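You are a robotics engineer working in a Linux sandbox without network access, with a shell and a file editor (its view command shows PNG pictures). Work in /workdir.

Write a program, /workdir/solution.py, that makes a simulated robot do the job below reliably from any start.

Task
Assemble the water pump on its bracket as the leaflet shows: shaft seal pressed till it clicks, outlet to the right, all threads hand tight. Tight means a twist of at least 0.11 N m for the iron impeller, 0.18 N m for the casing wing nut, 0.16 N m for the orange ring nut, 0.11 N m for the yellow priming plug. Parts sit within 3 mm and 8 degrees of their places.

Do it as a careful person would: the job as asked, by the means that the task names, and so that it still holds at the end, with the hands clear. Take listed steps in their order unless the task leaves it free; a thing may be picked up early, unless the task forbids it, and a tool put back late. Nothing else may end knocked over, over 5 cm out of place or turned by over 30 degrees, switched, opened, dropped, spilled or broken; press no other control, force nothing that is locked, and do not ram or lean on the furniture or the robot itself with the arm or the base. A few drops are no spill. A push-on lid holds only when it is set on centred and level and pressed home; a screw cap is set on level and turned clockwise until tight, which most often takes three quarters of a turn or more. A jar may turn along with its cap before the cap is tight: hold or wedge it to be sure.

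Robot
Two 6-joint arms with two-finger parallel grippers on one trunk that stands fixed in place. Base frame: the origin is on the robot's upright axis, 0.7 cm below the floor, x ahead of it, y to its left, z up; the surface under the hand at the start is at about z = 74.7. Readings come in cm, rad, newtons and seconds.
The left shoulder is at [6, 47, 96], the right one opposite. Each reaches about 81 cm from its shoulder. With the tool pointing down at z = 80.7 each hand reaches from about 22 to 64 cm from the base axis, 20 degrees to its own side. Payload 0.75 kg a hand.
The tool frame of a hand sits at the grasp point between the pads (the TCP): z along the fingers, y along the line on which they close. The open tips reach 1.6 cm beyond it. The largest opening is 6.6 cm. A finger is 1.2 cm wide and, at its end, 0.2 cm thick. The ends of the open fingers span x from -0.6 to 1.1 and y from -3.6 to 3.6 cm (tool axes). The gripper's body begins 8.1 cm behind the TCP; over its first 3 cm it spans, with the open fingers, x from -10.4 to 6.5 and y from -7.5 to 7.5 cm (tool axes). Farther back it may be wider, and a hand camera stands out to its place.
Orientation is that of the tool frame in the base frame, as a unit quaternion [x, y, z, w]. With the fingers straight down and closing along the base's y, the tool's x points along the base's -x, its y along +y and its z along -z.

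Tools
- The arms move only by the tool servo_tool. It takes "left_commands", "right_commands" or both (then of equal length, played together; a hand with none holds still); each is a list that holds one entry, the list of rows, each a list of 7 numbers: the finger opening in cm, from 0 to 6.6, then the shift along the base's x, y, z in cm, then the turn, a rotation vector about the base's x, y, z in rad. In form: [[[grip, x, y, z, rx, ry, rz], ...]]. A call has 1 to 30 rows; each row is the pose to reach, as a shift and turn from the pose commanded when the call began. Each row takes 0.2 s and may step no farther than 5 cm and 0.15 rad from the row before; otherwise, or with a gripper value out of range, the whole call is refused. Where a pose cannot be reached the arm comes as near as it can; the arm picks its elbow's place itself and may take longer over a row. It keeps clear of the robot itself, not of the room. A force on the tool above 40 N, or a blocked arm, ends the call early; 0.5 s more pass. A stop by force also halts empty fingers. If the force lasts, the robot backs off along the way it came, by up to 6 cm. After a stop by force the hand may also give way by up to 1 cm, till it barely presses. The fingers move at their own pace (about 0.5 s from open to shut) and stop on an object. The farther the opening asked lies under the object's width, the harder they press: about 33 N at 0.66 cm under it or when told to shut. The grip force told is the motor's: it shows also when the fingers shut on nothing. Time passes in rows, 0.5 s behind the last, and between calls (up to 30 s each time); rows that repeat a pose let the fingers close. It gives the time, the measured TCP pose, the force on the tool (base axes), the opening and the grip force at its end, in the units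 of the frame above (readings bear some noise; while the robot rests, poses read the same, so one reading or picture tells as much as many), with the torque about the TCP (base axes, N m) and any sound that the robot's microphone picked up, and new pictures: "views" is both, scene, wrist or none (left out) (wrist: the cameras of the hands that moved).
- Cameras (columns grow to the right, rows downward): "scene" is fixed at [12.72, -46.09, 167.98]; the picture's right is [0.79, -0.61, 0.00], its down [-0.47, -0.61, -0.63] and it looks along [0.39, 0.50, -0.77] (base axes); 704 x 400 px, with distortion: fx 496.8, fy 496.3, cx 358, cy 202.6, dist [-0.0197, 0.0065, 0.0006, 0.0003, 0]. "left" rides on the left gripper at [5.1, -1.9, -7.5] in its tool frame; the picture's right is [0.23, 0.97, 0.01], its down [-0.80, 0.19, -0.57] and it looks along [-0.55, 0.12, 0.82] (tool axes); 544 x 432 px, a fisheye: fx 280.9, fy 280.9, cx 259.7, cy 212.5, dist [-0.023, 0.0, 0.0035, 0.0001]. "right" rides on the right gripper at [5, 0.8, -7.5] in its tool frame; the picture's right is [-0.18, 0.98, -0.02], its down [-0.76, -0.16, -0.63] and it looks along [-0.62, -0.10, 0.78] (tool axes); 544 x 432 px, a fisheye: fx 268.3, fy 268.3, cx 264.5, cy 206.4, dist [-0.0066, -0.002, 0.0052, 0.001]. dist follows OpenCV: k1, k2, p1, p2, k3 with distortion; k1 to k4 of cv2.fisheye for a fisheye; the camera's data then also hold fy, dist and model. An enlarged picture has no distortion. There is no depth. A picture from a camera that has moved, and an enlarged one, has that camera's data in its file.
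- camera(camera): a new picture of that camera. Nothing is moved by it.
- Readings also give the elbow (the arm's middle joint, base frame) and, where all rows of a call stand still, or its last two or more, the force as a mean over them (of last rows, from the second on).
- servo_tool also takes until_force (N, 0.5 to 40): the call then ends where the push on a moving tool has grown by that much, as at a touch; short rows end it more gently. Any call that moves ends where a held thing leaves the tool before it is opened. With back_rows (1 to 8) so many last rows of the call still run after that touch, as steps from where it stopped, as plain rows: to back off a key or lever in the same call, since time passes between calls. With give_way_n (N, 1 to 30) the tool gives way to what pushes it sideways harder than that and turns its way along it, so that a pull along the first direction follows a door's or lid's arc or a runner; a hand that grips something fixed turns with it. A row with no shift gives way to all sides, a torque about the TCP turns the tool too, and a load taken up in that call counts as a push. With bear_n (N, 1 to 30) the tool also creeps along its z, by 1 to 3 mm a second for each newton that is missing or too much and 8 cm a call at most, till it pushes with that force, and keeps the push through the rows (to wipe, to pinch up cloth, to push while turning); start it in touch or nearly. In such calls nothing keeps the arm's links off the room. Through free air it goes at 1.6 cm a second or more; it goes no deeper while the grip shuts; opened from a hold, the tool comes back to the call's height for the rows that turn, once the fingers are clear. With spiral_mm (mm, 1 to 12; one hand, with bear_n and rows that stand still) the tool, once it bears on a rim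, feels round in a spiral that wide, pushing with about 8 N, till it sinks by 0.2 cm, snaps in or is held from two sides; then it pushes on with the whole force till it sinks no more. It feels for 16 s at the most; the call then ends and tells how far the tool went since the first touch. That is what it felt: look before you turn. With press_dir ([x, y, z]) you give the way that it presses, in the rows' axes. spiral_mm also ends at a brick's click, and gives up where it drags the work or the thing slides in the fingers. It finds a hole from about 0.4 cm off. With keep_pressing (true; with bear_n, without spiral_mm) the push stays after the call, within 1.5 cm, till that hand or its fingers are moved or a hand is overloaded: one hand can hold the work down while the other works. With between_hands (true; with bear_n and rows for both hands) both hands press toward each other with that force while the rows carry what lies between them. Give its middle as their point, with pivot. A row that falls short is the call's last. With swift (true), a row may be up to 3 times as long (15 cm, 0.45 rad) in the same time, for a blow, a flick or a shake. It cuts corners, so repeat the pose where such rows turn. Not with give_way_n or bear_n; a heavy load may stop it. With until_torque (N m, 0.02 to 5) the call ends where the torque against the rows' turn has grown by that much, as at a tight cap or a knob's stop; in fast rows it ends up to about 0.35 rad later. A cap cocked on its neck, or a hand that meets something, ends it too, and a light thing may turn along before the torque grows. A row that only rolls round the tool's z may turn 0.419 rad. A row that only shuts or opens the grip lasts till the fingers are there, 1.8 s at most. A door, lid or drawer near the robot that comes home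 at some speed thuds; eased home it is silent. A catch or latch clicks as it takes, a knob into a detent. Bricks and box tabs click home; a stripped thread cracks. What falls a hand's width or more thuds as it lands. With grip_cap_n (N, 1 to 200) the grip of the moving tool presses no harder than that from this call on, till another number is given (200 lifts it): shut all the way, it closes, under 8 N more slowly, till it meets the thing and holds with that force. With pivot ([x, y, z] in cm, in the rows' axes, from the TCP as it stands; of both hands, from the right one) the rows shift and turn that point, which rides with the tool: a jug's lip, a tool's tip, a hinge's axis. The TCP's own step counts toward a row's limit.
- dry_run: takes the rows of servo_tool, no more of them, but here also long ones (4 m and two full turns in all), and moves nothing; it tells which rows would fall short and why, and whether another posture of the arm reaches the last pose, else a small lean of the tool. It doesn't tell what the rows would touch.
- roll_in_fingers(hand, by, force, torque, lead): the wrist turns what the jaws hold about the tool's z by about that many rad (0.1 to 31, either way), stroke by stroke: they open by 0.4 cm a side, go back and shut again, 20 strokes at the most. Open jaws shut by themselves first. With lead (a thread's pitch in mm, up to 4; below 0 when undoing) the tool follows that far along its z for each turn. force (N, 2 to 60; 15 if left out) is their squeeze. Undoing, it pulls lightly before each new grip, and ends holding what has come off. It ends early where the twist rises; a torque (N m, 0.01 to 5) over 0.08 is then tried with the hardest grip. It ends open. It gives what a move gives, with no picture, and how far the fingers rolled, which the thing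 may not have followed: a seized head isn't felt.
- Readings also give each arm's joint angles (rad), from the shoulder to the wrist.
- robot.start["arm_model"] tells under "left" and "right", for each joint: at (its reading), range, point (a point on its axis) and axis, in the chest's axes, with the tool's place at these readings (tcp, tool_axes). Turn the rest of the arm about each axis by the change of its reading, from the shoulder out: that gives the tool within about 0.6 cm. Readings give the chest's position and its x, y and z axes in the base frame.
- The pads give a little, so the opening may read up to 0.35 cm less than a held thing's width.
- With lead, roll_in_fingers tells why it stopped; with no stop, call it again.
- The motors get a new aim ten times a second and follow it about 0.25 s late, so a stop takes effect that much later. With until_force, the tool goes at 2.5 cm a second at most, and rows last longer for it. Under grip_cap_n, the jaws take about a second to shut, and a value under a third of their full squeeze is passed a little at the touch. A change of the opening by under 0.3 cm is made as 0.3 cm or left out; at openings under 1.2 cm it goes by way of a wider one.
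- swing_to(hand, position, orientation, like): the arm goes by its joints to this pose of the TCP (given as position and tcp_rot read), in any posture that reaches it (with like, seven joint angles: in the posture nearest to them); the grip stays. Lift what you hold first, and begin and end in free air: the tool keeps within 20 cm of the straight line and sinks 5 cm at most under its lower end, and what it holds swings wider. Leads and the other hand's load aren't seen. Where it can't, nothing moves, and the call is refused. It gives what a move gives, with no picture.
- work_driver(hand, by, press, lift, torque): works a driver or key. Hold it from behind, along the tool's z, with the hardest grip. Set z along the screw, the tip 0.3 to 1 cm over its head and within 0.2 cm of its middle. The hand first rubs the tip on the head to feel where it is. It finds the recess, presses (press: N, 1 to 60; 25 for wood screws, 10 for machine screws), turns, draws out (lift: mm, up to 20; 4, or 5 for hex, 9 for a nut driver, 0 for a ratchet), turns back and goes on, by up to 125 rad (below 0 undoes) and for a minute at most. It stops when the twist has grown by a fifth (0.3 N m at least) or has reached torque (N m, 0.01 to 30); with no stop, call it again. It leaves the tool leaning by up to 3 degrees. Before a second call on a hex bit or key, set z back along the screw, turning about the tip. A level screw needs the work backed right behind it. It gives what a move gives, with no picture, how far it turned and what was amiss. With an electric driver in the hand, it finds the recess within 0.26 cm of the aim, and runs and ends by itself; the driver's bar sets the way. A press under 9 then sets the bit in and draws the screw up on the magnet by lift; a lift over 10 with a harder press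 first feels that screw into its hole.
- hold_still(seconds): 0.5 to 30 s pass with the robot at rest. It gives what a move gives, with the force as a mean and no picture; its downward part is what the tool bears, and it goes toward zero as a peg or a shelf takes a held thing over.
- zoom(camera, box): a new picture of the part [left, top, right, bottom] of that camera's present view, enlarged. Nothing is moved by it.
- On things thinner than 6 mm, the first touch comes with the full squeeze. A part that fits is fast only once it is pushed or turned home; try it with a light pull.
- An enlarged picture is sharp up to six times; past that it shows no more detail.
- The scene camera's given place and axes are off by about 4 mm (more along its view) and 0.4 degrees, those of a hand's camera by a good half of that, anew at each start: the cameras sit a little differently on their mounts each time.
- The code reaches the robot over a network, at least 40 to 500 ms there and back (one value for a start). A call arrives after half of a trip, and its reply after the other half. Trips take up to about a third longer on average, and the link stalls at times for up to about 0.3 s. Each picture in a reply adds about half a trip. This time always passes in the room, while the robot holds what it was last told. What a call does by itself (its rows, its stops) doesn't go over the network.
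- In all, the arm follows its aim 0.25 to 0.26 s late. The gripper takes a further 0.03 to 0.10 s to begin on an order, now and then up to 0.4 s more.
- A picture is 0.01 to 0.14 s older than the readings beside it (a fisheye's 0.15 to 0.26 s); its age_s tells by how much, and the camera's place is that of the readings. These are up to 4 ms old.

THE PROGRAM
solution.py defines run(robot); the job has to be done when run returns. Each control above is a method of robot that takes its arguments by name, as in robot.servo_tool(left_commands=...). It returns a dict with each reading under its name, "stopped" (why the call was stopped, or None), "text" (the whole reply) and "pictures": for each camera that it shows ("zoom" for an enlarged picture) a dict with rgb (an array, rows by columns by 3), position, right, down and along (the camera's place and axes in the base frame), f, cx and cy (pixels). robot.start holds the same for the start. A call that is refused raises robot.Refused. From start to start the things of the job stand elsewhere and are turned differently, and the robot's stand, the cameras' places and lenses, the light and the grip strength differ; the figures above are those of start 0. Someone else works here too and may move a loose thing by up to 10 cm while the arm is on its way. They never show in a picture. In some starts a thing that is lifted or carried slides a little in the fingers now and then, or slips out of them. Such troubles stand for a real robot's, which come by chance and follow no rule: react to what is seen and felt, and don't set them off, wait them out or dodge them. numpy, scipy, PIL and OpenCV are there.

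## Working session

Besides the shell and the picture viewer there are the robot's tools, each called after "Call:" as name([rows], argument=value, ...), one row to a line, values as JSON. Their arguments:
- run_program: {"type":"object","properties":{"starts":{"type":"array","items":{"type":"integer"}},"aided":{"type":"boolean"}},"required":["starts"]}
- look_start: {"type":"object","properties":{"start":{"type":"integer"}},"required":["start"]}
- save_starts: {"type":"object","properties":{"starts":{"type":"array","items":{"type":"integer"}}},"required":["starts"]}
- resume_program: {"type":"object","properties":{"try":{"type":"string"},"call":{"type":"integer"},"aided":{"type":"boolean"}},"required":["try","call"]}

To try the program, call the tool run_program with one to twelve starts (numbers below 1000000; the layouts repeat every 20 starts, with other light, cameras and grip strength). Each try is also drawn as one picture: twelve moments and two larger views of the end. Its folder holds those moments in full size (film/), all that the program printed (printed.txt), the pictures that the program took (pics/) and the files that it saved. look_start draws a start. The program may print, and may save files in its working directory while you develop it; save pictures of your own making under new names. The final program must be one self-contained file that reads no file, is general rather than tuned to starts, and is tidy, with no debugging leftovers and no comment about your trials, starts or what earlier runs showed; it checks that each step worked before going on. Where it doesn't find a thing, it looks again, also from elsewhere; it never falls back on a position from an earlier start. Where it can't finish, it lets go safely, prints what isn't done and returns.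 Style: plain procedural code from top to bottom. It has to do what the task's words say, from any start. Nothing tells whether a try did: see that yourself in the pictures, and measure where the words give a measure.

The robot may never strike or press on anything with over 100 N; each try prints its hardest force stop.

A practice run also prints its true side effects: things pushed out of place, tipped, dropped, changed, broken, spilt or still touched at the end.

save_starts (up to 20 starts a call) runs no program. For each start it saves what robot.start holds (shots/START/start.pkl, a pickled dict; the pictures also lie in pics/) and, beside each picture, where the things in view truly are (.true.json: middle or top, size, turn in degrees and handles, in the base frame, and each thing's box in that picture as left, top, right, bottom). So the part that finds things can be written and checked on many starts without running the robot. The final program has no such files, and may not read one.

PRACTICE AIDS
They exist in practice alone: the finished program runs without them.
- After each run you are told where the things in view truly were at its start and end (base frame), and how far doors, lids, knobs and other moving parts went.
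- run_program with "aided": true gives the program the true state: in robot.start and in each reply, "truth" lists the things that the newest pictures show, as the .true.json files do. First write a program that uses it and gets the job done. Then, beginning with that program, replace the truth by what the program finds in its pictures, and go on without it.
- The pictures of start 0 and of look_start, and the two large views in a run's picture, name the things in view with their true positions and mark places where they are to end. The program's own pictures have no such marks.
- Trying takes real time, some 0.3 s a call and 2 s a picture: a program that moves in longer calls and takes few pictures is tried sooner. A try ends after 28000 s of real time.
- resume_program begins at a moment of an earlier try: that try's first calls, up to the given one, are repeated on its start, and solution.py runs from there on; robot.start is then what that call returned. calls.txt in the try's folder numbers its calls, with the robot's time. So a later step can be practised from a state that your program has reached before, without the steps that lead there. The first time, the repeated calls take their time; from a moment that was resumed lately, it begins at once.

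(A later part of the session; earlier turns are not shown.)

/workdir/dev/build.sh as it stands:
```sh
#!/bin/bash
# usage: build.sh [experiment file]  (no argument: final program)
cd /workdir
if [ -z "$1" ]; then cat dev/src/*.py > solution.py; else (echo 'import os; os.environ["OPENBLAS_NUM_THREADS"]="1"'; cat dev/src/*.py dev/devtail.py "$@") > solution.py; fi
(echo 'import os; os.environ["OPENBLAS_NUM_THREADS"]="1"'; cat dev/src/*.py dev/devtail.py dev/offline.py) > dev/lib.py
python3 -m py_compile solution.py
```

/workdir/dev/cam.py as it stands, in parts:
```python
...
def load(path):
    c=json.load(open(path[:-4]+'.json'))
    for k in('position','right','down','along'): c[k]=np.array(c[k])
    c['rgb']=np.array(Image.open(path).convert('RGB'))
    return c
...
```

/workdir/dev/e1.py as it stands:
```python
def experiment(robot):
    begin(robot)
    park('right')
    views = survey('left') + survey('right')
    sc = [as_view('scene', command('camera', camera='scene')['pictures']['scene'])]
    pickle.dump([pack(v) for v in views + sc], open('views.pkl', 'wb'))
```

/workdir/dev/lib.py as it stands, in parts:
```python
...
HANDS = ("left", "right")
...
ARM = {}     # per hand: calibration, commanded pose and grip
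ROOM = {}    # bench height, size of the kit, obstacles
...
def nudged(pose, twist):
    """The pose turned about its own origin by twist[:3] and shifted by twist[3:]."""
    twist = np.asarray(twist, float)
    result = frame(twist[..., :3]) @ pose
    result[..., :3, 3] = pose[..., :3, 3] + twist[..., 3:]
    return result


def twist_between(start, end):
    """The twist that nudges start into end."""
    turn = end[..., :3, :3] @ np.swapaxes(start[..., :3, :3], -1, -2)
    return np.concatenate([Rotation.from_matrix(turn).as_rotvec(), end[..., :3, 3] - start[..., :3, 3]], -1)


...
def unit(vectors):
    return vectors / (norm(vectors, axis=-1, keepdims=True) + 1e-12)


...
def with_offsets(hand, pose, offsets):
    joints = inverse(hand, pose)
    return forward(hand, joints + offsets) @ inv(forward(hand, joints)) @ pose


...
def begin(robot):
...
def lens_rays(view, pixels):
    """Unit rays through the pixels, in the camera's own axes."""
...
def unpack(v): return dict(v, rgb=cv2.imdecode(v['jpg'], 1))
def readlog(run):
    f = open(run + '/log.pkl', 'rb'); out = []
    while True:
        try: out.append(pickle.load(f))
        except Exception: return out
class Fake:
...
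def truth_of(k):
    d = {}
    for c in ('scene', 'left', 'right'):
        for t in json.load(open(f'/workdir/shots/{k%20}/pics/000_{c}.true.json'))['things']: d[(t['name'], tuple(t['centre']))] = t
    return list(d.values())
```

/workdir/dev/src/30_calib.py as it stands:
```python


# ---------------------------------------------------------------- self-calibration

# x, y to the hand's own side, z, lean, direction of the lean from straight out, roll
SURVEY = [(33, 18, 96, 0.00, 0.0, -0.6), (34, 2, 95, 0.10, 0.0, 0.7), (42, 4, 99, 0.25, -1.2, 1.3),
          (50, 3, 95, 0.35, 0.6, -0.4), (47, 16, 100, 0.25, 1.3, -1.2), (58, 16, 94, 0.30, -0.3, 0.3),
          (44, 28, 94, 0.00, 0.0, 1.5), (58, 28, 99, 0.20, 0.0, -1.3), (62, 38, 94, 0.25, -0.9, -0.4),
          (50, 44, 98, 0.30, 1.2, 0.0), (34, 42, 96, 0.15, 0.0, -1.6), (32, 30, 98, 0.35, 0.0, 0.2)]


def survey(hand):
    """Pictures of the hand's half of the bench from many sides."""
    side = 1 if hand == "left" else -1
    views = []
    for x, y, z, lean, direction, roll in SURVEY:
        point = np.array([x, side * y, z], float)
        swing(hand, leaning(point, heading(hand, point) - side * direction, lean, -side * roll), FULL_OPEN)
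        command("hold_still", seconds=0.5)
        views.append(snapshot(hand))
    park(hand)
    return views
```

```bash
cd /workdir; sed -i 's/lean, -side \* roll), FULL_OPEN)/lean, -side * (roll + direction)), FULL_OPEN)/' dev/src/30_calib.py; dev/build.sh dev/e1.py
```

```text
(no output)
```

Call:
run_program(starts=[0,101,102,103,106,108,111,113,115,116,118,119])

```text
start 0: the program ran to its end; ended at 111 s after 76 calls; force stops 0; side effects: none; picture: runs/010_start0/film.png
truly, at the start (base frame, cm): brass shim middle [49.9, -13.3, 76.5], turned -85.0 degrees; cream diffuser middle [32.5, 10.5, 77.1], turned -14.0 degrees; red neck ring middle [24.3, 22.1, 75.0]; large casing gasket middle [59.7, -16.6, 76.6], turned -84.0 degrees; blue pump casing middle [57.8, 22.4, 78.0], turned -81.0 degrees; check valve middle [66.8, -36.0, 75.8], turned 68.0 degrees; grey hose tail middle [55.2, 40.3, 76.9], turned -66.0 degrees; green plug washer middle [46.4, -20.4, 75.8], turned -61.0 degrees; shaft seal middle [61.8, -25.5, 76.2], turned 6.0 degrees; iron impeller middle [42.5, 22.3, 76.0], turned -14.0 degrees; casing wing nut middle [36.0, -6.1, 75.4], turned 39.0 degrees; casing wing nut middle [38.0, -1.1, 75.4], turned 82.0 degrees; casing wing nut middle [37.4, -15.2, 75.4], turned 139.0 degrees; orange ring nut middle [39.5, 36.5, 75.7], turned 112.0 degrees; yellow priming plug middle [73.9, -21.5, 75.8], turned -130.0 degrees; yellow tee spanner middle [54.2, -37.1, 79.9], turned 8.0 degrees
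truly, at the end (base frame, cm): brass shim middle [49.9, -13.3, 76.5], turned -85.0 degrees; cream diffuser middle [32.5, 10.5, 77.1], turned -14.0 degrees; red neck ring middle [24.3, 22.1, 75.0]; large casing gasket middle [59.7, -16.6, 76.6], turned -84.0 degrees; blue pump casing middle [57.8, 22.4, 78.0], turned -81.0 degrees; check valve middle [66.8, -36.0, 75.8], turned 68.0 degrees; grey hose tail middle [55.2, 40.3, 76.9], turned -66.0 degrees; green plug washer middle [46.4, -20.4, 75.8], turned -61.0 degrees; shaft seal middle [61.8, -25.5, 76.2], turned 6.0 degrees; iron impeller middle [42.5, 22.3, 76.0], turned -14.0 degrees; casing wing nut middle [36.0, -6.1, 75.4], turned 39.0 degrees; casing wing nut middle [38.0, -1.1, 75.4], turned 82.0 degrees; casing wing nut middle [37.4, -15.2, 75.4], turned 139.0 degrees; orange ring nut middle [39.5, 36.5, 75.7], turned 112.0 degrees; yellow priming plug middle [73.9, -21.5, 75.8], turned -130.0 degrees; rubber grommet middle [39.0, 59.5, 76.5], turned -108.0 degrees
real 169 cpu 1 pics 25

start 101: the program ran to its end; ended at 113 s after 76 calls; force stops 0; side effects: none; picture: runs/010_start101/film.png
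truly, at the start (base frame, cm): brass shim middle [49.8, -7.7, 74.9], turned -104.0 degrees; cream diffuser middle [63.1, 4.4, 76.3], turned 68.0 degrees; red neck ring middle [37.5, 43.7, 74.1]; large casing gasket middle [57.9, -12.2, 75.7], turned -92.0 degrees; blue pump casing middle [40.6, 30.1, 77.2], turned -32.0 degrees; check valve middle [70.8, -23.0, 74.9], turned 115.0 degrees; grey hose tail middle [61.9, 46.5, 76.0], turned -78.0 degrees; green plug washer middle [44.4, -13.3, 74.9], turned -91.0 degrees; shaft seal middle [37.4, -25.1, 74.4], turned 33.0 degrees; iron impeller middle [33.3, 15.8, 75.1], turned 90.0 degrees; casing wing nut middle [31.6, 3.4, 74.6], turned -93.0 degrees; casing wing nut middle [53.9, 1.0, 75.1], turned -48.0 degrees; casing wing nut middle [54.4, -27.1, 74.6], turned -163.0 degrees; orange ring nut middle [64.9, 27.5, 74.9], turned 127.0 degrees; yellow priming plug middle [34.4, -17.1, 74.9], turned -62.0 degrees; yellow tee spanner middle [46.2, -31.2, 79.2], turned -6.0 degrees
truly, at the end (base frame, cm): brass shim middle [49.8, -7.7, 74.9], turned -104.0 degrees; cream diffuser middle [63.1, 4.4, 76.3], turned 68.0 degrees; red neck ring middle [37.5, 43.7, 74.1]; large casing gasket middle [57.9, -12.2, 75.7], turned -92.0 degrees; blue pump casing middle [40.6, 30.1, 77.2], turned -32.0 degrees; check valve middle [70.8, -23.0, 74.9], turned 115.0 degrees; grey hose tail middle [61.9, 46.5, 76.0], turned -78.0 degrees; green plug washer middle [44.4, -13.3, 74.9], turned -91.0 degrees; shaft seal middle [37.4, -25.1, 74.4], turned 33.0 degrees; iron impeller middle [33.3, 15.8, 75.1], turned 90.0 degrees; casing wing nut middle [31.6, 3.4, 74.6], turned -93.0 degrees; casing wing nut middle [53.9, 1.0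, 75.1], turned -48.0 degrees; casing wing nut middle [54.4, -27.1, 74.6], turned -163.0 degrees; orange ring nut middle [64.9, 27.5, 74.9], turned 127.0 degrees; yellow priming plug middle [34.4, -17.1, 74.9], turned -62.0 degrees; dowel sleeve middle [32.0, -44.5, 74.6], turned -64.0 degrees
real 122 cpu 1 pics 25

start 102: the program ran to its end; ended at 134 s after 76 calls; force stops 0; side effects: none; picture: runs/010_start102/film.png
truly, at the start (base frame, cm): brass shim middle [49.1, -24.9, 75.4], turned -90.0 degrees; cream diffuser middle [37.1, -5.7, 76.0], turned -147.0 degrees; red neck ring middle [45.8, 14.6, 73.8]; large casing gasket middle [58.7, -28.6, 75.5], turned -96.0 degrees; blue pump casing middle [62.1, 6.1, 76.9], turned -91.0 degrees; check valve middle [34.2, -24.5, 74.6], turned 8.0 degrees; grey hose tail middle [50.2, 4.7, 75.7], turned 58.0 degrees; green plug washer middle [43.5, -27.5, 74.6], turned -59.0 degrees; shaft seal middle [72.3, -39.0, 74.1], turned 171.0 degrees; iron impeller middle [67.4, 19.2, 74.8], turned -81.0 degrees; casing wing nut middle [37.1, 5.8, 74.3], turned -21.0 degrees; casing wing nut middle [29.5, -40.9, 74.3], turned -7.0 degrees; casing wing nut middle [43.7, -15.8, 74.4], turned 75.0 degrees; orange ring nut middle [45.6, 36.9, 74.6], turned 33.0 degrees; yellow priming plug middle [63.8, -18.3, 74.6], turned 150.0 degrees; yellow tee spanner middle [47.4, -47.7, 78.7], turned -6.0 degrees
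truly, at the end (base frame, cm): brass shim middle [49.1, -24.9, 75.4], turned -90.0 degrees; cream diffuser middle [37.1, -5.7, 76.0], turned -147.0 degrees; red neck ring middle [45.8, 14.6, 73.8]; large casing gasket middle [58.7, -28.6, 75.5], turned -96.0 degrees; blue pump casing middle [62.1, 6.1, 76.9], turned -91.0 degrees; check valve middle [34.2, -24.5, 74.6], turned 8.0 degrees; grey hose tail middle [50.2, 4.7, 75.7], turned 58.0 degrees; green plug washer middle [43.5, -27.5, 74.6], turned -59.0 degrees; shaft seal middle [72.3, -39.0, 74.1], turned 171.0 degrees; iron impeller middle [67.4, 19.2, 74.8], turned -81.0 degrees; casing wing nut middle [37.1, 5.8, 74.3], turned -21.0 degrees; casing wing nut middle [29.5, -40.9, 74.3], turned -7.0 degrees; casing wing nut middle [43.7, -15.8, 74.4], turned 75.0 degrees; orange ring nut middle [45.6, 36.9, 74.6], turned 33.0 degrees; yellow priming plug middle [63.8, -18.3, 74.6], turned 150.0 degrees; yellow tee spanner middle [47.4, -47.7, 78.7], turned -6.0 degrees
real 174 cpu 1 pics 25

start 103: the program ran to its end; ended at 116 s after 76 calls; force stops 0; side effects: none; picture: runs/010_start103/film.png
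truly, at the start (base frame, cm): brass shim middle [50.2, -34.7, 76.4], turned -83.0 degrees; cream diffuser middle [32.6, -11.2, 77.0], turned 100.0 degrees; red neck ring middle [49.2, 22.3, 74.9]; large casing gasket middle [59.1, -38.6, 76.5], turned -98.0 degrees; blue pump casing middle [61.3, -8.3, 77.9], turned -173.0 degrees; check valve middle [66.8, -52.6, 75.7], turned -120.0 degrees; grey hose tail middle [43.2, 3.7, 76.8], turned 143.0 degrees; green plug washer middle [43.5, -38.8, 75.7], turned -85.0 degrees; shaft seal middle [47.9, -52.1, 75.2], turned -72.0 degrees; iron impeller middle [40.5, 24.0, 75.9], turned 146.0 degrees; casing wing nut middle [40.7, -43.8, 76.3], turned -129.0 degrees; casing wing nut middle [37.2, -27.6, 75.3], turned -55.0 degrees; casing wing nut middle [47.0, -45.9, 76.3], turned -112.0 degrees; orange ring nut middle [56.6, 10.5, 75.6], turned -103.0 degrees; yellow priming plug middle [41.9, -55.3, 75.7], turned -121.0 degrees; yellow tee spanner middle [50.0, -58.6, 80.2], turned -2.0 degrees
truly, at the end (base frame, cm): brass shim middle [50.2, -34.7, 76.4], turned -83.0 degrees; cream diffuser middle [32.6, -11.2, 77.0], turned 100.0 degrees; red neck ring middle [49.2, 22.3, 74.9]; large casing gasket middle [59.1, -38.6, 76.5], turned -98.0 degrees; blue pump casing middle [61.3, -8.3, 77.9], turned -173.0 degrees; check valve middle [66.8, -52.6, 75.7], turned -120.0 degrees; grey hose tail middle [43.2, 3.7, 76.8], turned 143.0 degrees; green plug washer middle [43.5, -38.8, 75.7], turned -85.0 degrees; shaft seal middle [47.9, -52.1, 75.2], turned -72.0 degrees; iron impeller middle [40.5, 24.0, 75.9], turned 146.0 degrees; casing wing nut middle [40.7, -43.8, 76.3], turned -129.0 degrees; casing wing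 nut middle [37.2, -27.6, 75.3], turned -55.0 degrees; casing wing nut middle [47.0, -45.9, 76.3], turned -112.0 degrees; orange ring nut middle [56.6, 10.5, 75.6], turned -103.0 degrees; yellow priming plug middle [41.9, -55.3, 75.7], turned -121.0 degrees; yellow tee spanner middle [50.0, -58.6, 80.2], turned -2.0 degrees
real 152 cpu 1 pics 25

start 106: the program ran to its end; ended at 107 s after 76 calls; force stops 0; side effects: none; picture: runs/010_start106/film.png
truly, at the start (base frame, cm): brass shim middle [43.6, -25.9, 74.1], turned -117.0 degrees; cream diffuser middle [28.1, -22.1, 75.6], turned -128.0 degrees; red neck ring middle [52.9, 39.4, 73.3]; large casing gasket middle [58.1, -26.9, 75.0], turned -95.0 degrees; blue pump casing middle [61.9, 9.1, 76.4], turned -90.0 degrees; check valve middle [40.5, -13.3, 74.2], turned 159.0 degrees; grey hose tail middle [60.4, 23.3, 75.3], turned -160.0 degrees; green plug washer middle [47.8, -29.4, 74.5], turned -88.0 degrees; shaft seal middle [63.7, -49.2, 73.6], turned 136.0 degrees; iron impeller middle [66.9, 30.4, 74.4], turned 26.0 degrees; casing wing nut middle [48.2, 9.2, 73.8], turned 54.0 degrees; casing wing nut middle [53.0, -12.7, 74.4], turned 13.0 degrees; casing wing nut middle [36.9, -36.8, 73.8], turned 95.0 degrees; orange ring nut middle [28.9, -0.2, 74.1], turned -87.0 degrees; yellow priming plug middle [34.4, -30.7, 74.2], turned 132.0 degrees; yellow tee spanner middle [47.0, -46.0, 78.2], turned -4.0 degrees
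truly, at the end (base frame, cm): brass shim middle [43.6, -25.9, 74.1], turned -117.0 degrees; cream diffuser middle [28.1, -22.1, 75.6], turned -128.0 degrees; red neck ring middle [52.9, 39.4, 73.3]; large casing gasket middle [58.1, -26.9, 75.0], turned -95.0 degrees; blue pump casing middle [61.9, 9.1, 76.4], turned -90.0 degrees; check valve middle [40.5, -13.3, 74.2], turned 159.0 degrees; grey hose tail middle [60.4, 23.3, 75.3], turned -160.0 degrees; green plug washer middle [47.8, -29.4, 74.5], turned -88.0 degrees; shaft seal middle [63.7, -49.2, 73.6], turned 136.0 degrees; iron impeller middle [66.9, 30.4, 74.4], turned 26.0 degrees; casing wing nut middle [48.2, 9.2, 73.8], turned 54.0 degrees; casing wing nut middle [53.0, -12.7, 74.4], turned 13.0 degrees; casing wing nut middle [36.9, -36.8, 73.8], turned 95.0 degrees; orange ring nut middle [28.9, -0.2, 74.1], turned -87.0 degrees; yellow priming plug middle [34.4, -30.7, 74.2], turned 132.0 degrees; yellow tee spanner middle [47.0, -46.0, 78.2], turned -4.0 degrees
real 154 cpu 1 pics 25

start 108: the program ran to its end; ended at 109 s after 76 calls; force stops 0; side effects: none; picture: runs/010_start108/film.png
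truly, at the start (base frame, cm): brass shim middle [43.8, -16.6, 75.4], turned -111.0 degrees; cream diffuser middle [50.5, 16.1, 76.9], turned 54.0 degrees; red neck ring middle [66.6, 30.6, 74.6]; large casing gasket middle [60.1, -20.3, 76.3], turned -97.0 degrees; blue pump casing middle [65.3, 14.5, 77.7], turned -95.0 degrees; check valve middle [43.0, -22.3, 76.4], turned 57.0 degrees; grey hose tail middle [56.1, 39.9, 76.6], turned 9.0 degrees; green plug washer middle [49.3, -19.4, 76.2], turned -104.0 degrees; shaft seal middle [72.7, -25.9, 74.9], turned -62.0 degrees; iron impeller middle [38.9, 27.6, 75.6], turned 34.0 degrees; casing wing nut middle [61.3, -6.3, 75.1], turned 179.0 degrees; casing wing nut middle [40.6, -0.5, 75.1], turned 9.0 degrees; casing wing nut middle [29.4, -3.6, 75.1], turned 46.0 degrees; orange ring nut middle [33.1, 15.8, 75.4], turned 145.0 degrees; yellow priming plug middle [41.1, -9.7, 75.4], turned -27.0 degrees; yellow tee spanner middle [48.1, -39.8, 79.7], turned -6.0 degrees
truly, at the end (base frame, cm): brass shim middle [43.8, -16.6, 75.4], turned -111.0 degrees; cream diffuser middle [50.5, 16.1, 76.9], turned 54.0 degrees; red neck ring middle [66.6, 30.6, 74.6]; large casing gasket middle [60.1, -20.3, 76.3], turned -97.0 degrees; blue pump casing middle [65.3, 14.5, 77.7], turned -95.0 degrees; check valve middle [43.0, -22.3, 76.4], turned 57.0 degrees; grey hose tail middle [56.1, 39.9, 76.6], turned 9.0 degrees; green plug washer middle [49.3, -19.4, 76.2], turned -104.0 degrees; shaft seal middle [72.7, -25.9, 74.9], turned -62.0 degrees; iron impeller middle [38.9, 27.6, 75.6], turned 34.0 degrees; casing wing nut middle [61.3, -6.3, 75.1], turned 179.0 degrees; casing wing nut middle [40.6, -0.5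, 75.1], turned 9.0 degrees; casing wing nut middle [29.4, -3.6, 75.1], turned 46.0 degrees; orange ring nut middle [33.1, 15.8, 75.4], turned 145.0 degrees; yellow priming plug middle [41.1, -9.7, 75.4], turned -27.0 degrees; rubber intake sleeve middle [33.5, -44.6, 75.6], turned -40.0 degrees
real 175 cpu 1 pics 25

start 111: the program ran to its end; ended at 114 s after 76 calls; force stops 0; side effects: none; picture: runs/010_start111/film.png
truly, at the start (base frame, cm): brass shim middle [47.6, -8.9, 76.4], turned -95.0 degrees; cream diffuser middle [30.1, 5.3, 77.1], turned 118.0 degrees; red neck ring middle [47.7, 52.4, 74.9]; large casing gasket middle [56.4, -11.7, 76.5], turned -90.0 degrees; blue pump casing middle [57.1, 24.0, 78.0], turned -121.0 degrees; check valve middle [70.2, 40.3, 75.7], turned 137.0 degrees; grey hose tail middle [32.2, 29.7, 76.8], turned 177.0 degrees; green plug washer middle [41.9, -9.6, 75.7], turned -96.0 degrees; shaft seal middle [57.5, -22.0, 76.1], turned 106.0 degrees; iron impeller middle [54.0, 2.9, 76.9], turned -71.0 degrees; casing wing nut middle [39.8, 24.5, 75.4], turned -51.0 degrees; casing wing nut middle [43.5, -17.4, 76.3], turned -1.0 degrees; casing wing nut middle [29.9, -20.2, 75.4], turned 124.0 degrees; orange ring nut middle [29.7, 39.7, 75.7], turned -125.0 degrees; yellow priming plug middle [54.7, 10.4, 76.3], turned -179.0 degrees; yellow tee spanner middle [48.7, -31.9, 79.8], turned 1.0 degrees
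truly, at the end (base frame, cm): brass shim middle [47.6, -8.9, 76.4], turned -95.0 degrees; cream diffuser middle [30.1, 5.3, 77.1], turned 118.0 degrees; red neck ring middle [47.7, 52.4, 74.9]; large casing gasket middle [56.4, -11.7, 76.5], turned -90.0 degrees; blue pump casing middle [57.1, 24.0, 78.0], turned -121.0 degrees; check valve middle [70.2, 40.3, 75.7], turned 137.0 degrees; grey hose tail middle [32.2, 29.7, 76.8], turned 177.0 degrees; green plug washer middle [41.9, -9.6, 75.7], turned -96.0 degrees; shaft seal middle [57.5, -22.0, 76.1], turned 106.0 degrees; iron impeller middle [54.0, 2.9, 76.9], turned -71.0 degrees; casing wing nut middle [39.8, 24.5, 75.4], turned -51.0 degrees; casing wing nut middle [43.5, -17.4, 76.3], turned -1.0 degrees; casing wing nut middle [29.9, -20.2, 75.4], turned 124.0 degrees; orange ring nut middle [29.7, 39.7, 75.7], turned -125.0 degrees; yellow priming plug middle [54.7, 10.4, 76.3], turned -179.0 degrees; dowel sleeve middle [33.8, -46.5, 75.3], turned -61.0 degrees
real 178 cpu 1 pics 25

start 113: the program ran to its end; ended at 123 s after 76 calls; force stops 0; side effects: none; picture: runs/010_start113/film.png
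truly, at the start (base frame, cm): brass shim middle [48.3, -25.8, 74.3], turned -87.0 degrees; cream diffuser middle [42.6, 19.3, 75.7], turned -59.0 degrees; red neck ring middle [50.0, 1.4, 73.5]; large casing gasket middle [62.4, -30.1, 75.1], turned -90.0 degrees; blue pump casing middle [66.6, 3.0, 76.6], turned -109.0 degrees; check valve middle [40.7, -45.9, 74.3], turned -66.0 degrees; grey hose tail middle [49.4, 26.3, 75.4], turned -143.0 degrees; green plug washer middle [47.9, -30.1, 74.3], turned -104.0 degrees; shaft seal middle [70.3, -45.4, 73.8], turned 125.0 degrees; iron impeller middle [40.8, 5.5, 74.5], turned 19.0 degrees; casing wing nut middle [47.1, -37.4, 74.9], turned 25.0 degrees; casing wing nut middle [31.9, -20.8, 74.0], turned -28.0 degrees; casing wing nut middle [39.5, -28.5, 74.0], turned -133.0 degrees; orange ring nut middle [75.6, 30.8, 74.3], turned -170.0 degrees; yellow priming plug middle [42.7, -19.4, 74.3], turned -158.0 degrees
truly, at the end (base frame, cm): brass shim middle [48.3, -25.8, 74.3], turned -87.0 degrees; cream diffuser middle [42.6, 19.3, 75.7], turned -59.0 degrees; red neck ring middle [50.0, 1.4, 73.5]; large casing gasket middle [62.4, -30.1, 75.1], turned -90.0 degrees; blue pump casing middle [66.6, 3.0, 76.6], turned -109.0 degrees; check valve middle [40.7, -45.9, 74.3], turned -66.0 degrees; grey hose tail middle [49.4, 26.3, 75.4], turned -143.0 degrees; green plug washer middle [47.9, -30.1, 74.3], turned -104.0 degrees; shaft seal middle [70.3, -45.4, 73.8], turned 125.0 degrees; iron impeller middle [40.8, 5.5, 74.5], turned 19.0 degrees; casing wing nut middle [47.1, -37.4, 74.9], turned 25.0 degrees; casing wing nut middle [31.9, -20.8, 74.0], turned -28.0 degrees; casing wing nut middle [39.5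, -28.5, 74.0], turned -133.0 degrees; orange ring nut middle [75.6, 30.8, 74.3], turned -170.0 degrees; yellow priming plug middle [42.7, -19.4, 74.3], turned -158.0 degrees; rubber intake sleeve middle [38.5, -55.2, 74.5], turned -76.0 degrees
real 189 cpu 1 pics 25

start 115: the program ran to its end; ended at 110 s after 76 calls; force stops 0; side effects: none; picture: runs/010_start115/film.png
truly, at the start (base frame, cm): brass shim middle [52.0, -13.6, 76.4], turned -104.0 degrees; cream diffuser middle [42.4, 19.1, 77.0], turned -127.0 degrees; red neck ring middle [53.9, 48.4, 74.9]; large casing gasket middle [62.0, -15.9, 76.5], turned -100.0 degrees; blue pump casing middle [62.4, 22.1, 77.9], turned -6.0 degrees; check valve middle [48.0, -3.3, 76.0], turned 28.0 degrees; grey hose tail middle [75.3, 34.4, 76.8], turned 178.0 degrees; green plug washer middle [45.5, -17.1, 75.7], turned -95.0 degrees; shaft seal middle [55.9, -29.2, 75.2], turned -84.0 degrees; iron impeller middle [49.2, 31.6, 75.9], turned -58.0 degrees; casing wing nut middle [29.7, -10.9, 75.4], turned -80.0 degrees; casing wing nut middle [34.6, -10.7, 75.4], turned 25.0 degrees; casing wing nut middle [30.8, -17.7, 75.4], turned -171.0 degrees; orange ring nut middle [37.5, 3.3, 75.6], turned -61.0 degrees; yellow priming plug middle [47.6, -12.8, 76.6], turned 90.0 degrees; yellow tee spanner middle [50.5, -35.0, 80.3], turned -6.0 degrees
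truly, at the end (base frame, cm): brass shim middle [52.0, -13.6, 76.4], turned -104.0 degrees; cream diffuser middle [42.4, 19.1, 77.0], turned -127.0 degrees; red neck ring middle [53.9, 48.4, 74.9]; large casing gasket middle [62.0, -15.9, 76.5], turned -100.0 degrees; blue pump casing middle [62.4, 22.1, 77.9], turned -6.0 degrees; check valve middle [48.0, -3.3, 76.0], turned 28.0 degrees; grey hose tail middle [75.3, 34.4, 76.8], turned 178.0 degrees; green plug washer middle [45.5, -17.1, 75.7], turned -95.0 degrees; shaft seal middle [55.9, -29.2, 75.2], turned -84.0 degrees; iron impeller middle [49.2, 31.6, 75.9], turned -58.0 degrees; casing wing nut middle [29.7, -10.9, 75.4], turned -80.0 degrees; casing wing nut middle [34.6, -10.7, 75.4], turned 25.0 degrees; casing wing nut middle [30.8, -17.7, 75.4], turned -171.0 degrees; orange ring nut middle [37.5, 3.3, 75.6], turned -61.0 degrees; yellow priming plug middle [47.6, -12.8, 76.6], turned 90.0 degrees; dowel sleeve middle [38.1, -42.9, 75.5], turned -106.0 degrees
real 135 cpu 1 pics 25

start 116: the program ran to its end; ended at 113 s after 76 calls; force stops 0; side effects: none; picture: runs/010_start116/film.png
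truly, at the start (base frame, cm): brass shim middle [52.7, -26.4, 76.8], turned -93.0 degrees; cream diffuser middle [37.9, -3.6, 77.4], turned -18.0 degrees; red neck ring middle [52.8, 30.8, 75.2]; large casing gasket middle [61.0, -30.1, 76.9], turned -88.0 degrees; blue pump casing middle [58.7, 5.1, 78.3], turned -166.0 degrees; check valve middle [57.7, -17.3, 76.6], turned -180.0 degrees; grey hose tail middle [32.0, 7.1, 77.2], turned -11.0 degrees; green plug washer middle [51.1, -35.1, 76.0], turned -101.0 degrees; shaft seal middle [47.0, -30.1, 76.5], turned 95.0 degrees; iron impeller middle [41.5, 31.5, 76.2], turned -96.0 degrees; casing wing nut middle [77.8, -31.9, 75.7], turned 179.0 degrees; casing wing nut middle [49.5, -45.7, 75.7], turned -154.0 degrees; casing wing nut middle [27.3, -36.7, 75.7], turned -65.0 degrees; orange ring nut middle [66.3, 22.8, 76.0], turned -130.0 degrees; yellow priming plug middle [48.9, -21.1, 76.1], turned 78.0 degrees; yellow tee spanner middle [54.1, -50.2, 80.6], turned 1.0 degrees
truly, at the end (base frame, cm): brass shim middle [52.7, -26.4, 76.8], turned -93.0 degrees; cream diffuser middle [37.9, -3.6, 77.4], turned -18.0 degrees; red neck ring middle [52.8, 30.8, 75.2]; large casing gasket middle [61.0, -30.1, 76.9], turned -88.0 degrees; blue pump casing middle [58.7, 5.1, 78.3], turned -166.0 degrees; check valve middle [57.7, -17.3, 76.6], turned -180.0 degrees; grey hose tail middle [32.0, 7.1, 77.2], turned -11.0 degrees; green plug washer middle [51.1, -35.1, 76.0], turned -101.0 degrees; shaft seal middle [47.0, -30.1, 76.5], turned 95.0 degrees; iron impeller middle [41.5, 31.5, 76.2], turned -96.0 degrees; casing wing nut middle [77.8, -31.9, 75.7], turned 179.0 degrees; casing wing nut middle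 [49.5, -45.7, 75.7], turned -154.0 degrees; casing wing nut middle [27.3, -36.7, 75.7], turned -65.0 degrees; orange ring nut middle [66.3, 22.8, 76.0], turned -130.0 degrees; yellow priming plug middle [48.9, -21.1, 76.1], turned 78.0 degrees; rubber grommet middle [43.5, 50.3, 76.6], turned -75.0 degrees
real 172 cpu 1 pics 25

start 118: the program ran to its end; ended at 114 s after 76 calls; force stops 0; side effects: none; picture: runs/010_start118/film.png
truly, at the start (base frame, cm): brass shim middle [41.1, -22.7, 74.6], turned -121.0 degrees; cream diffuser middle [64.3, 6.4, 76.1], turned 162.0 degrees; red neck ring middle [60.9, -12.6, 73.9]; large casing gasket middle [55.3, -29.2, 75.5], turned -105.0 degrees; blue pump casing middle [51.5, 5.2, 77.0], turned -110.0 degrees; check valve middle [61.5, -48.8, 74.7], turned 129.0 degrees; grey hose tail middle [67.3, 25.9, 75.8], turned -172.0 degrees; green plug washer middle [44.7, -32.7, 74.7], turned -104.0 degrees; shaft seal middle [38.8, -37.5, 74.7], turned 64.0 degrees; iron impeller middle [38.6, 6.1, 74.9], turned -34.0 degrees; casing wing nut middle [35.7, -26.2, 75.3], turned 21.0 degrees; casing wing nut middle [34.8, -4.3, 74.4], turned 64.0 degrees; casing wing nut middle [33.7, -12.0, 74.4], turned 25.0 degrees; orange ring nut middle [43.1, 25.3, 74.6], turned 66.0 degrees; yellow priming plug middle [40.0, -8.5, 74.7], turned 128.0 degrees; yellow tee spanner middle [40.9, -47.0, 78.7], turned -13.0 degrees
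truly, at the end (base frame, cm): brass shim middle [41.1, -22.7, 74.6], turned -121.0 degrees; cream diffuser middle [64.3, 6.4, 76.1], turned 162.0 degrees; red neck ring middle [60.9, -12.6, 73.9]; large casing gasket middle [55.3, -29.2, 75.5], turned -105.0 degrees; blue pump casing middle [51.5, 5.2, 77.0], turned -110.0 degrees; check valve middle [61.5, -48.8, 74.7], turned 129.0 degrees; grey hose tail middle [67.3, 25.9, 75.8], turned -172.0 degrees; green plug washer middle [44.7, -32.7, 74.7], turned -104.0 degrees; shaft seal middle [38.8, -37.5, 74.7], turned 64.0 degrees; iron impeller middle [38.6, 6.1, 74.9], turned -34.0 degrees; casing wing nut middle [35.7, -26.2, 75.3], turned 21.0 degrees; casing wing nut middle [34.8, -4.3, 74.4], turned 64.0 degrees; casing wing nut middle [33.7, -12.0, 74.4], turned 25.0 degrees; orange ring nut middle [43.1, 25.3, 74.6], turned 66.0 degrees; yellow priming plug middle [40.0, -8.5, 74.7], turned 128.0 degrees; yellow tee spanner middle [40.9, -47.0, 78.7], turned -13.0 degrees
real 129 cpu 1 pics 25

start 119: the program ran to its end; ended at 133 s after 76 calls; force stops 0; side effects: none; picture: runs/010_start119/film.png
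truly, at the start (base frame, cm): brass shim middle [40.3, -27.0, 74.3], turned -111.0 degrees; cream diffuser middle [59.8, -15.5, 75.8], turned 176.0 degrees; red neck ring middle [41.8, 27.8, 73.6]; large casing gasket middle [54.4, -31.2, 75.2], turned -94.0 degrees; blue pump casing middle [59.1, 5.4, 76.7], turned -112.0 degrees; check valve middle [33.8, -46.7, 74.4], turned 91.0 degrees; grey hose tail middle [49.4, 27.5, 75.5], turned -20.0 degrees; green plug washer middle [39.6, -33.6, 74.4], turned -90.0 degrees; shaft seal middle [75.1, -41.1, 73.9], turned 50.0 degrees; iron impeller middle [63.5, 19.3, 74.6], turned 129.0 degrees; casing wing nut middle [45.0, -19.8, 73.8], turned 163.0 degrees; casing wing nut middle [24.4, -20.4, 74.1], turned -161.0 degrees; casing wing nut middle [40.6, -11.5, 74.3], turned -167.0 degrees; orange ring nut middle [37.7, 7.0, 74.3], turned -155.0 degrees; yellow priming plug middle [55.4, -46.4, 74.4], turned 171.0 degrees
truly, at the end (base frame, cm): brass shim middle [40.3, -27.0, 74.3], turned -111.0 degrees; cream diffuser middle [59.8, -15.5, 75.8], turned 176.0 degrees; red neck ring middle [41.8, 27.8, 73.6]; large casing gasket middle [54.4, -31.2, 75.2], turned -94.0 degrees; blue pump casing middle [59.1, 5.4, 76.7], turned -112.0 degrees; check valve middle [33.8, -46.7, 74.4], turned 91.0 degrees; grey hose tail middle [49.4, 27.5, 75.5], turned -20.0 degrees; green plug washer middle [39.6, -33.6, 74.4], turned -90.0 degrees; shaft seal middle [75.1, -41.1, 73.9], turned 50.0 degrees; iron impeller middle [63.5, 19.3, 74.6], turned 129.0 degrees; casing wing nut middle [45.0, -19.8, 73.8], turned 163.0 degrees; casing wing nut middle [24.4, -20.4, 74.1], turned -161.0 degrees; casing wing nut middle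 [40.6, -11.5, 74.3], turned -167.0 degrees; orange ring nut middle [37.7, 7.0, 74.3], turned -155.0 degrees; yellow priming plug middle [55.4, -46.4, 74.4], turned 171.0 degrees; yellow tee spanner middle [43.8, -50.2, 78.7], turned -7.0 degrees
real 140 cpu 1 pics 25
```

```bash
cd /workdir; cat >> dev/src/30_calib.py <<'E'


def mark_clear_pixels(views):
    """Mask out what stays dark in all of one hand's pictures: its fingers and the lens's rim."""
    grey = np.array([cv2.GaussianBlur(view["rgb"].max(axis=2), (0, 0), 2) for view in views])
    bright = np.percentile(grey, 80, axis=0)
    clear = cv2.erode((bright > 0.55 * np.percentile(bright, 80)).astype(np.uint8), np.ones((11, 11)))
    for view in views:
        view["clear"] = clear


def feature_tracks(views):
    """Spots seen in three or more pictures: for each sighting its picture, its spot and its ray."""
    sift = cv2.SIFT_create(1500, contrastThreshold=0.012)
    rays, looks = [], []
    for view in views:
        spots, look = sift.detectAndCompute(cv2.cvtColor(view["rgb"], cv2.COLOR_RGB2GRAY), view["clear"])
        rays.append(lens_rays(view, np.array([spot.pt for spot in spots]) - 0.25))
        looks.append(np.sqrt(look / look.sum(axis=1, keepdims=True)))
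    first = np.cumsum([0] + [len(ray) for ray in rays])
    links = []
    for i in range(len(views)):
        for j in range(i):
            distance = 1 - looks[i] @ looks[j].T
            two_best = np.partition(distance, 1, axis=1)[:, :2]
            here = np.flatnonzero(two_best[:, 0] < 0.6 * two_best[:, 1])
            there = distance[here].argmin(axis=1)
            if len(set(there)) < 20:
                continue
            flat = [ray[:, :2] / ray[:, 2:] for ray in (rays[i][here], rays[j][there])]
            agree = cv2.findEssentialMat(*flat, np.eye(3), cv2.RANSAC, 0.99, 0.005, 200)[1].ravel() > 0
            if agree.sum() >= 16:
                links.append(np.c_[first[i] + here, first[j] + there][agree])
    links = np.vstack(links)
    graph = sparse.coo_matrix((np.ones(len(links)), links.T), (first[-1], first[-1]))
    spot = connected_components(graph, directed=False)[1]
    picture = np.repeat(np.arange(len(views)), np.diff(first))
    sightings = np.bincount(spot)
    distinct = np.bincount(np.unique(spot * len(views) + picture) // len(views))
    keep = ((sightings >= 3) & (distinct == sightings))[spot]
    return picture[keep], np.unique(spot[keep], return_inverse=True)[1], np.vstack(rays)[keep]


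def calibrate(views):
    """Bundle adjustment for the joints' offsets and the cameras' mounts. Returns the spots in space."""
    picture, spot, rays = feature_tracks(views)
    count = len(views)
    spread = np.r_[np.tile(np.repeat([0.008, 0.05, 0.003, 0.2], 3), 2), np.tile(np.repeat([0.0012, 0.04], 3), count)]

    def camera_poses(state):
        poses = []
        for hand, own in zip(HANDS, state[:24].reshape(2, 12)):
            read = np.array([view["read"] for view in views if view["camera"] == hand])
            poses.append(with_offsets(hand, read, own[:6]) @ nudged(ARM[hand]["mount"], own[6:]))
        return nudged(np.concatenate(poses), state[24:].reshape(-1, 6))

    def triangulate(poses):
        sight = np.einsum("nij,nj->ni", poses[picture, :3, :3], rays)
        across = np.eye(3) - sight[:, :, None] * sight[:, None]
        matrix, target = np.zeros((spot.max() + 1, 3, 3)), np.zeros((spot.max() + 1, 3, 1))
        np.add.at(matrix, spot, across + 1e-3 * np.eye(3))
        np.add.at(target, spot, across @ poses[picture, :3, 3:] + 1e-3 * (poses[picture, :3, 3] + 35 * sight)[..., None])
        return np.linalg.solve(matrix, target)[..., 0]

    state = np.zeros(len(spread))
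    for step in range(36):
        poses = camera_poses(state)
        if step in (0, 5, 10, 16):
            points = triangulate(poses)
        offset = points[spot] - poses[picture, :3, 3]
        reach, toward = np.maximum(norm(offset, axis=1), 5), unit(offset)
        sight = np.einsum("nij,nj->ni", poses[picture, :3, :3], rays)
        miss = norm(toward - sight, axis=1)
        noise = max(0.0015, 0.05 * 0.8 ** step)
        weight = 1 / np.hypot(noise, miss)
        by_point = (np.eye(3) - toward[:, :, None] * toward[:, None]) / reach[:, None, None]
        blocks = np.concatenate([np.cross(np.eye(3), sight[:, None]), -by_point, by_point], 2) * weight[:, None, None]
        columns = np.c_[6 * picture[:, None] + np.arange(6), 6 * count + 3 * spot[:, None] + np.arange(3)]
        slope = sparse.csr_matrix((blocks.ravel(), (np.repeat(np.arange(3 * len(miss)), 9),
                                                    np.repeat(columns, 3, axis=0).ravel())))
        pull = slope.T @ ((toward - sight) * weight[:, None]).ravel()
        normal = (slope.T @ slope).tocsc()
        cut = 6 * count
        own = (normal[cut:, cut:] + 2e-3 * sparse.eye(points.size)).tobsr((3, 3))
        own = sparse.bsr_matrix((inv(own.data), own.indices, own.indptr))
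        mixed = normal[:cut, cut:]
        chain = np.hstack([np.column_stack([twist_between(poses, camera_poses(state + probe)).ravel() / 1e-4
                                            for probe in 1e-4 * np.eye(len(state))[:24]]), np.eye(cut)])
        reduced = chain.T @ (normal[:cut, :cut] - mixed @ own @ mixed.T).toarray() @ chain
        change = -np.linalg.solve(reduced + np.diag(spread ** -2),
                                  chain.T @ (pull[:cut] - mixed @ (own @ pull[cut:])) + state / spread ** 2)
        state += change
        points -= np.clip((own @ (pull[cut:] + mixed.T @ (chain @ change))).reshape(-1, 3), -5, 5)
    for view, pose in zip(views, camera_poses(state)):
        view["pose"] = pose
    for hand, own in zip(HANDS, state[:24].reshape(2, 12)):
        ARM[hand].update(offsets=own[:6], mount=nudged(ARM[hand]["mount"], own[6:]))
    ROOM["dbg"] = state, miss, picture
    return points[np.bincount(spot, miss < 0.003) >= 3]
E
dev/build.sh dev/e1.py; cd dev; cat > t_cal.py <<'E'
from lib import *
for run in sorted(glob.glob('../runs/010_*')):
    L=readlog(run); begin(Fake(L[0])); V=[unpack(v) for v in pickle.load(open(run+'/views.pkl','rb'))][:24]
    t=time.time(); mark_clear_pixels(V[:12]); mark_clear_pixels(V[12:]); X=calibrate(V); st,miss,pic=ROOM.pop('dbg')
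    k=int(run.split('start')[1]); z=np.median([t['foot_top_z'][0] for t in truth_of(k) if t['name'] in('blue pump casing','cream diffuser','orange ring nut')])
    P=X[(abs(X[:,2]-z)<1.5)&(X[:,0]>22)&(X[:,0]<80)&(abs(X[:,1])<50)]; A=np.c_[np.ones(len(P)),P[:,0]-50,P[:,1]]; c=np.array([np.percentile(P[:,2],30),0,0])
    for s in(.4,.3,.2,.15,.1,.1,.1): w=1/(1+((P[:,2]-A@c)/s)**2); c=np.linalg.lstsq(A*w[:,None],P[:,2]*w,rcond=None)[0]
    print(k,f'{time.time()-t:.0f}s',len(X),np.bincount(pic).min(),(np.median(miss)*275).round(2),'z',z,(c[0]-z).round(2),c[1:]*1000,len(P),np.degrees(st[:6]),st[9:12],st[24:].reshape(-1,6).std(0)[[0,3]]*[1000,10])
    pickle.dump((ARM,X,[v['pose'] for v in V],z),open(run+'/cal.pkl','wb'))
E
python3 t_cal.py
```

```text
0 8s 888 32 0.2 z 74.7 0.23 [2.1  0.69] 250 [ 0.15 -0.01 -0.2   0.48 -1.31 -1.14] [-0.27  0.17  0.2 ] [0.89 0.13]
101 8s 785 39 0.21 z 73.8 0.52 [7.84 2.69] 143 [ 1.28 -0.51 -0.04 -1.78  1.74  1.29] [ 0.03  0.14 -0.07] [1.01 0.19]
102 7s 863 47 0.21 z 73.5 0.32 [ 2.32 -5.09] 173 [-0.88 -0.07 -0.1   2.47  0.05  2.03] [ 0.25  0.18 -0.19] [0.74 0.17]
103 8s 751 40 0.2 z 74.6 0.21 [ 2.17 -1.31] 269 [-0.55  0.15 -0.58  2.35  0.69  2.4 ] [0.07 0.31 0.14] [0.64 0.13]
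106 8s 861 54 0.21 z 73.0 -0.05 [0.07 2.01] 267 [-0.01  0.11 -0.07  0.02 -0.5  -0.28] [ 0.07  0.41 -0.14] [0.88 0.18]
108 8s 817 47 0.2 z 74.3 0.29 [ 0.15 -3.1 ] 195 [ 0.35 -0.06  0.09  1.32  0.09  0.5 ] [-0.16  0.45  0.45] [0.79 0.14]
111 9s 776 18 0.2 z 74.6 0.72 [ 0.65 -9.73] 132 [-0.36  0.38 -0.27  2.    0.43  0.43] [0.14 0.38 0.4 ] [0.52 0.15]
113 8s 769 61 0.21 z 73.2 0.18 [-1.04 -2.55] 324 [-0.06  0.11  0.01  2.01  2.28 -0.36] [ 0.22  0.1  -0.09] [1.07 0.17]
115 8s 724 58 0.2 z 74.6 -0.07 [-0.7 -1.8] 226 [-0.46  0.44 -0.45  2.35  2.16  1.3 ] [-0.17  0.31  0.28] [0.64 0.16]
116 8s 729 51 0.21 z 75.0 0.37 [7.21 2.18] 248 [ 0.93 -0.32 -0.26 -2.55  0.6   3.56] [ 0.15  0.28 -0.05] [0.74 0.11]
118 8s 643 34 0.23 z 73.6 0.93 [-6.41 -9.48] 97 [ 0.04 -0.53  0.16  0.27 -0.14  1.66] [-0.08  0.14  0.04] [0.64 0.11]
119 8s 906 74 0.21 z 73.3 -0.18 [-3.99 -0.89] 213 [-1.07  0.47 -0.38  4.06 -0.49 -0.08] [ 0.03 -0.    0.07] [0.75 0.15]
```

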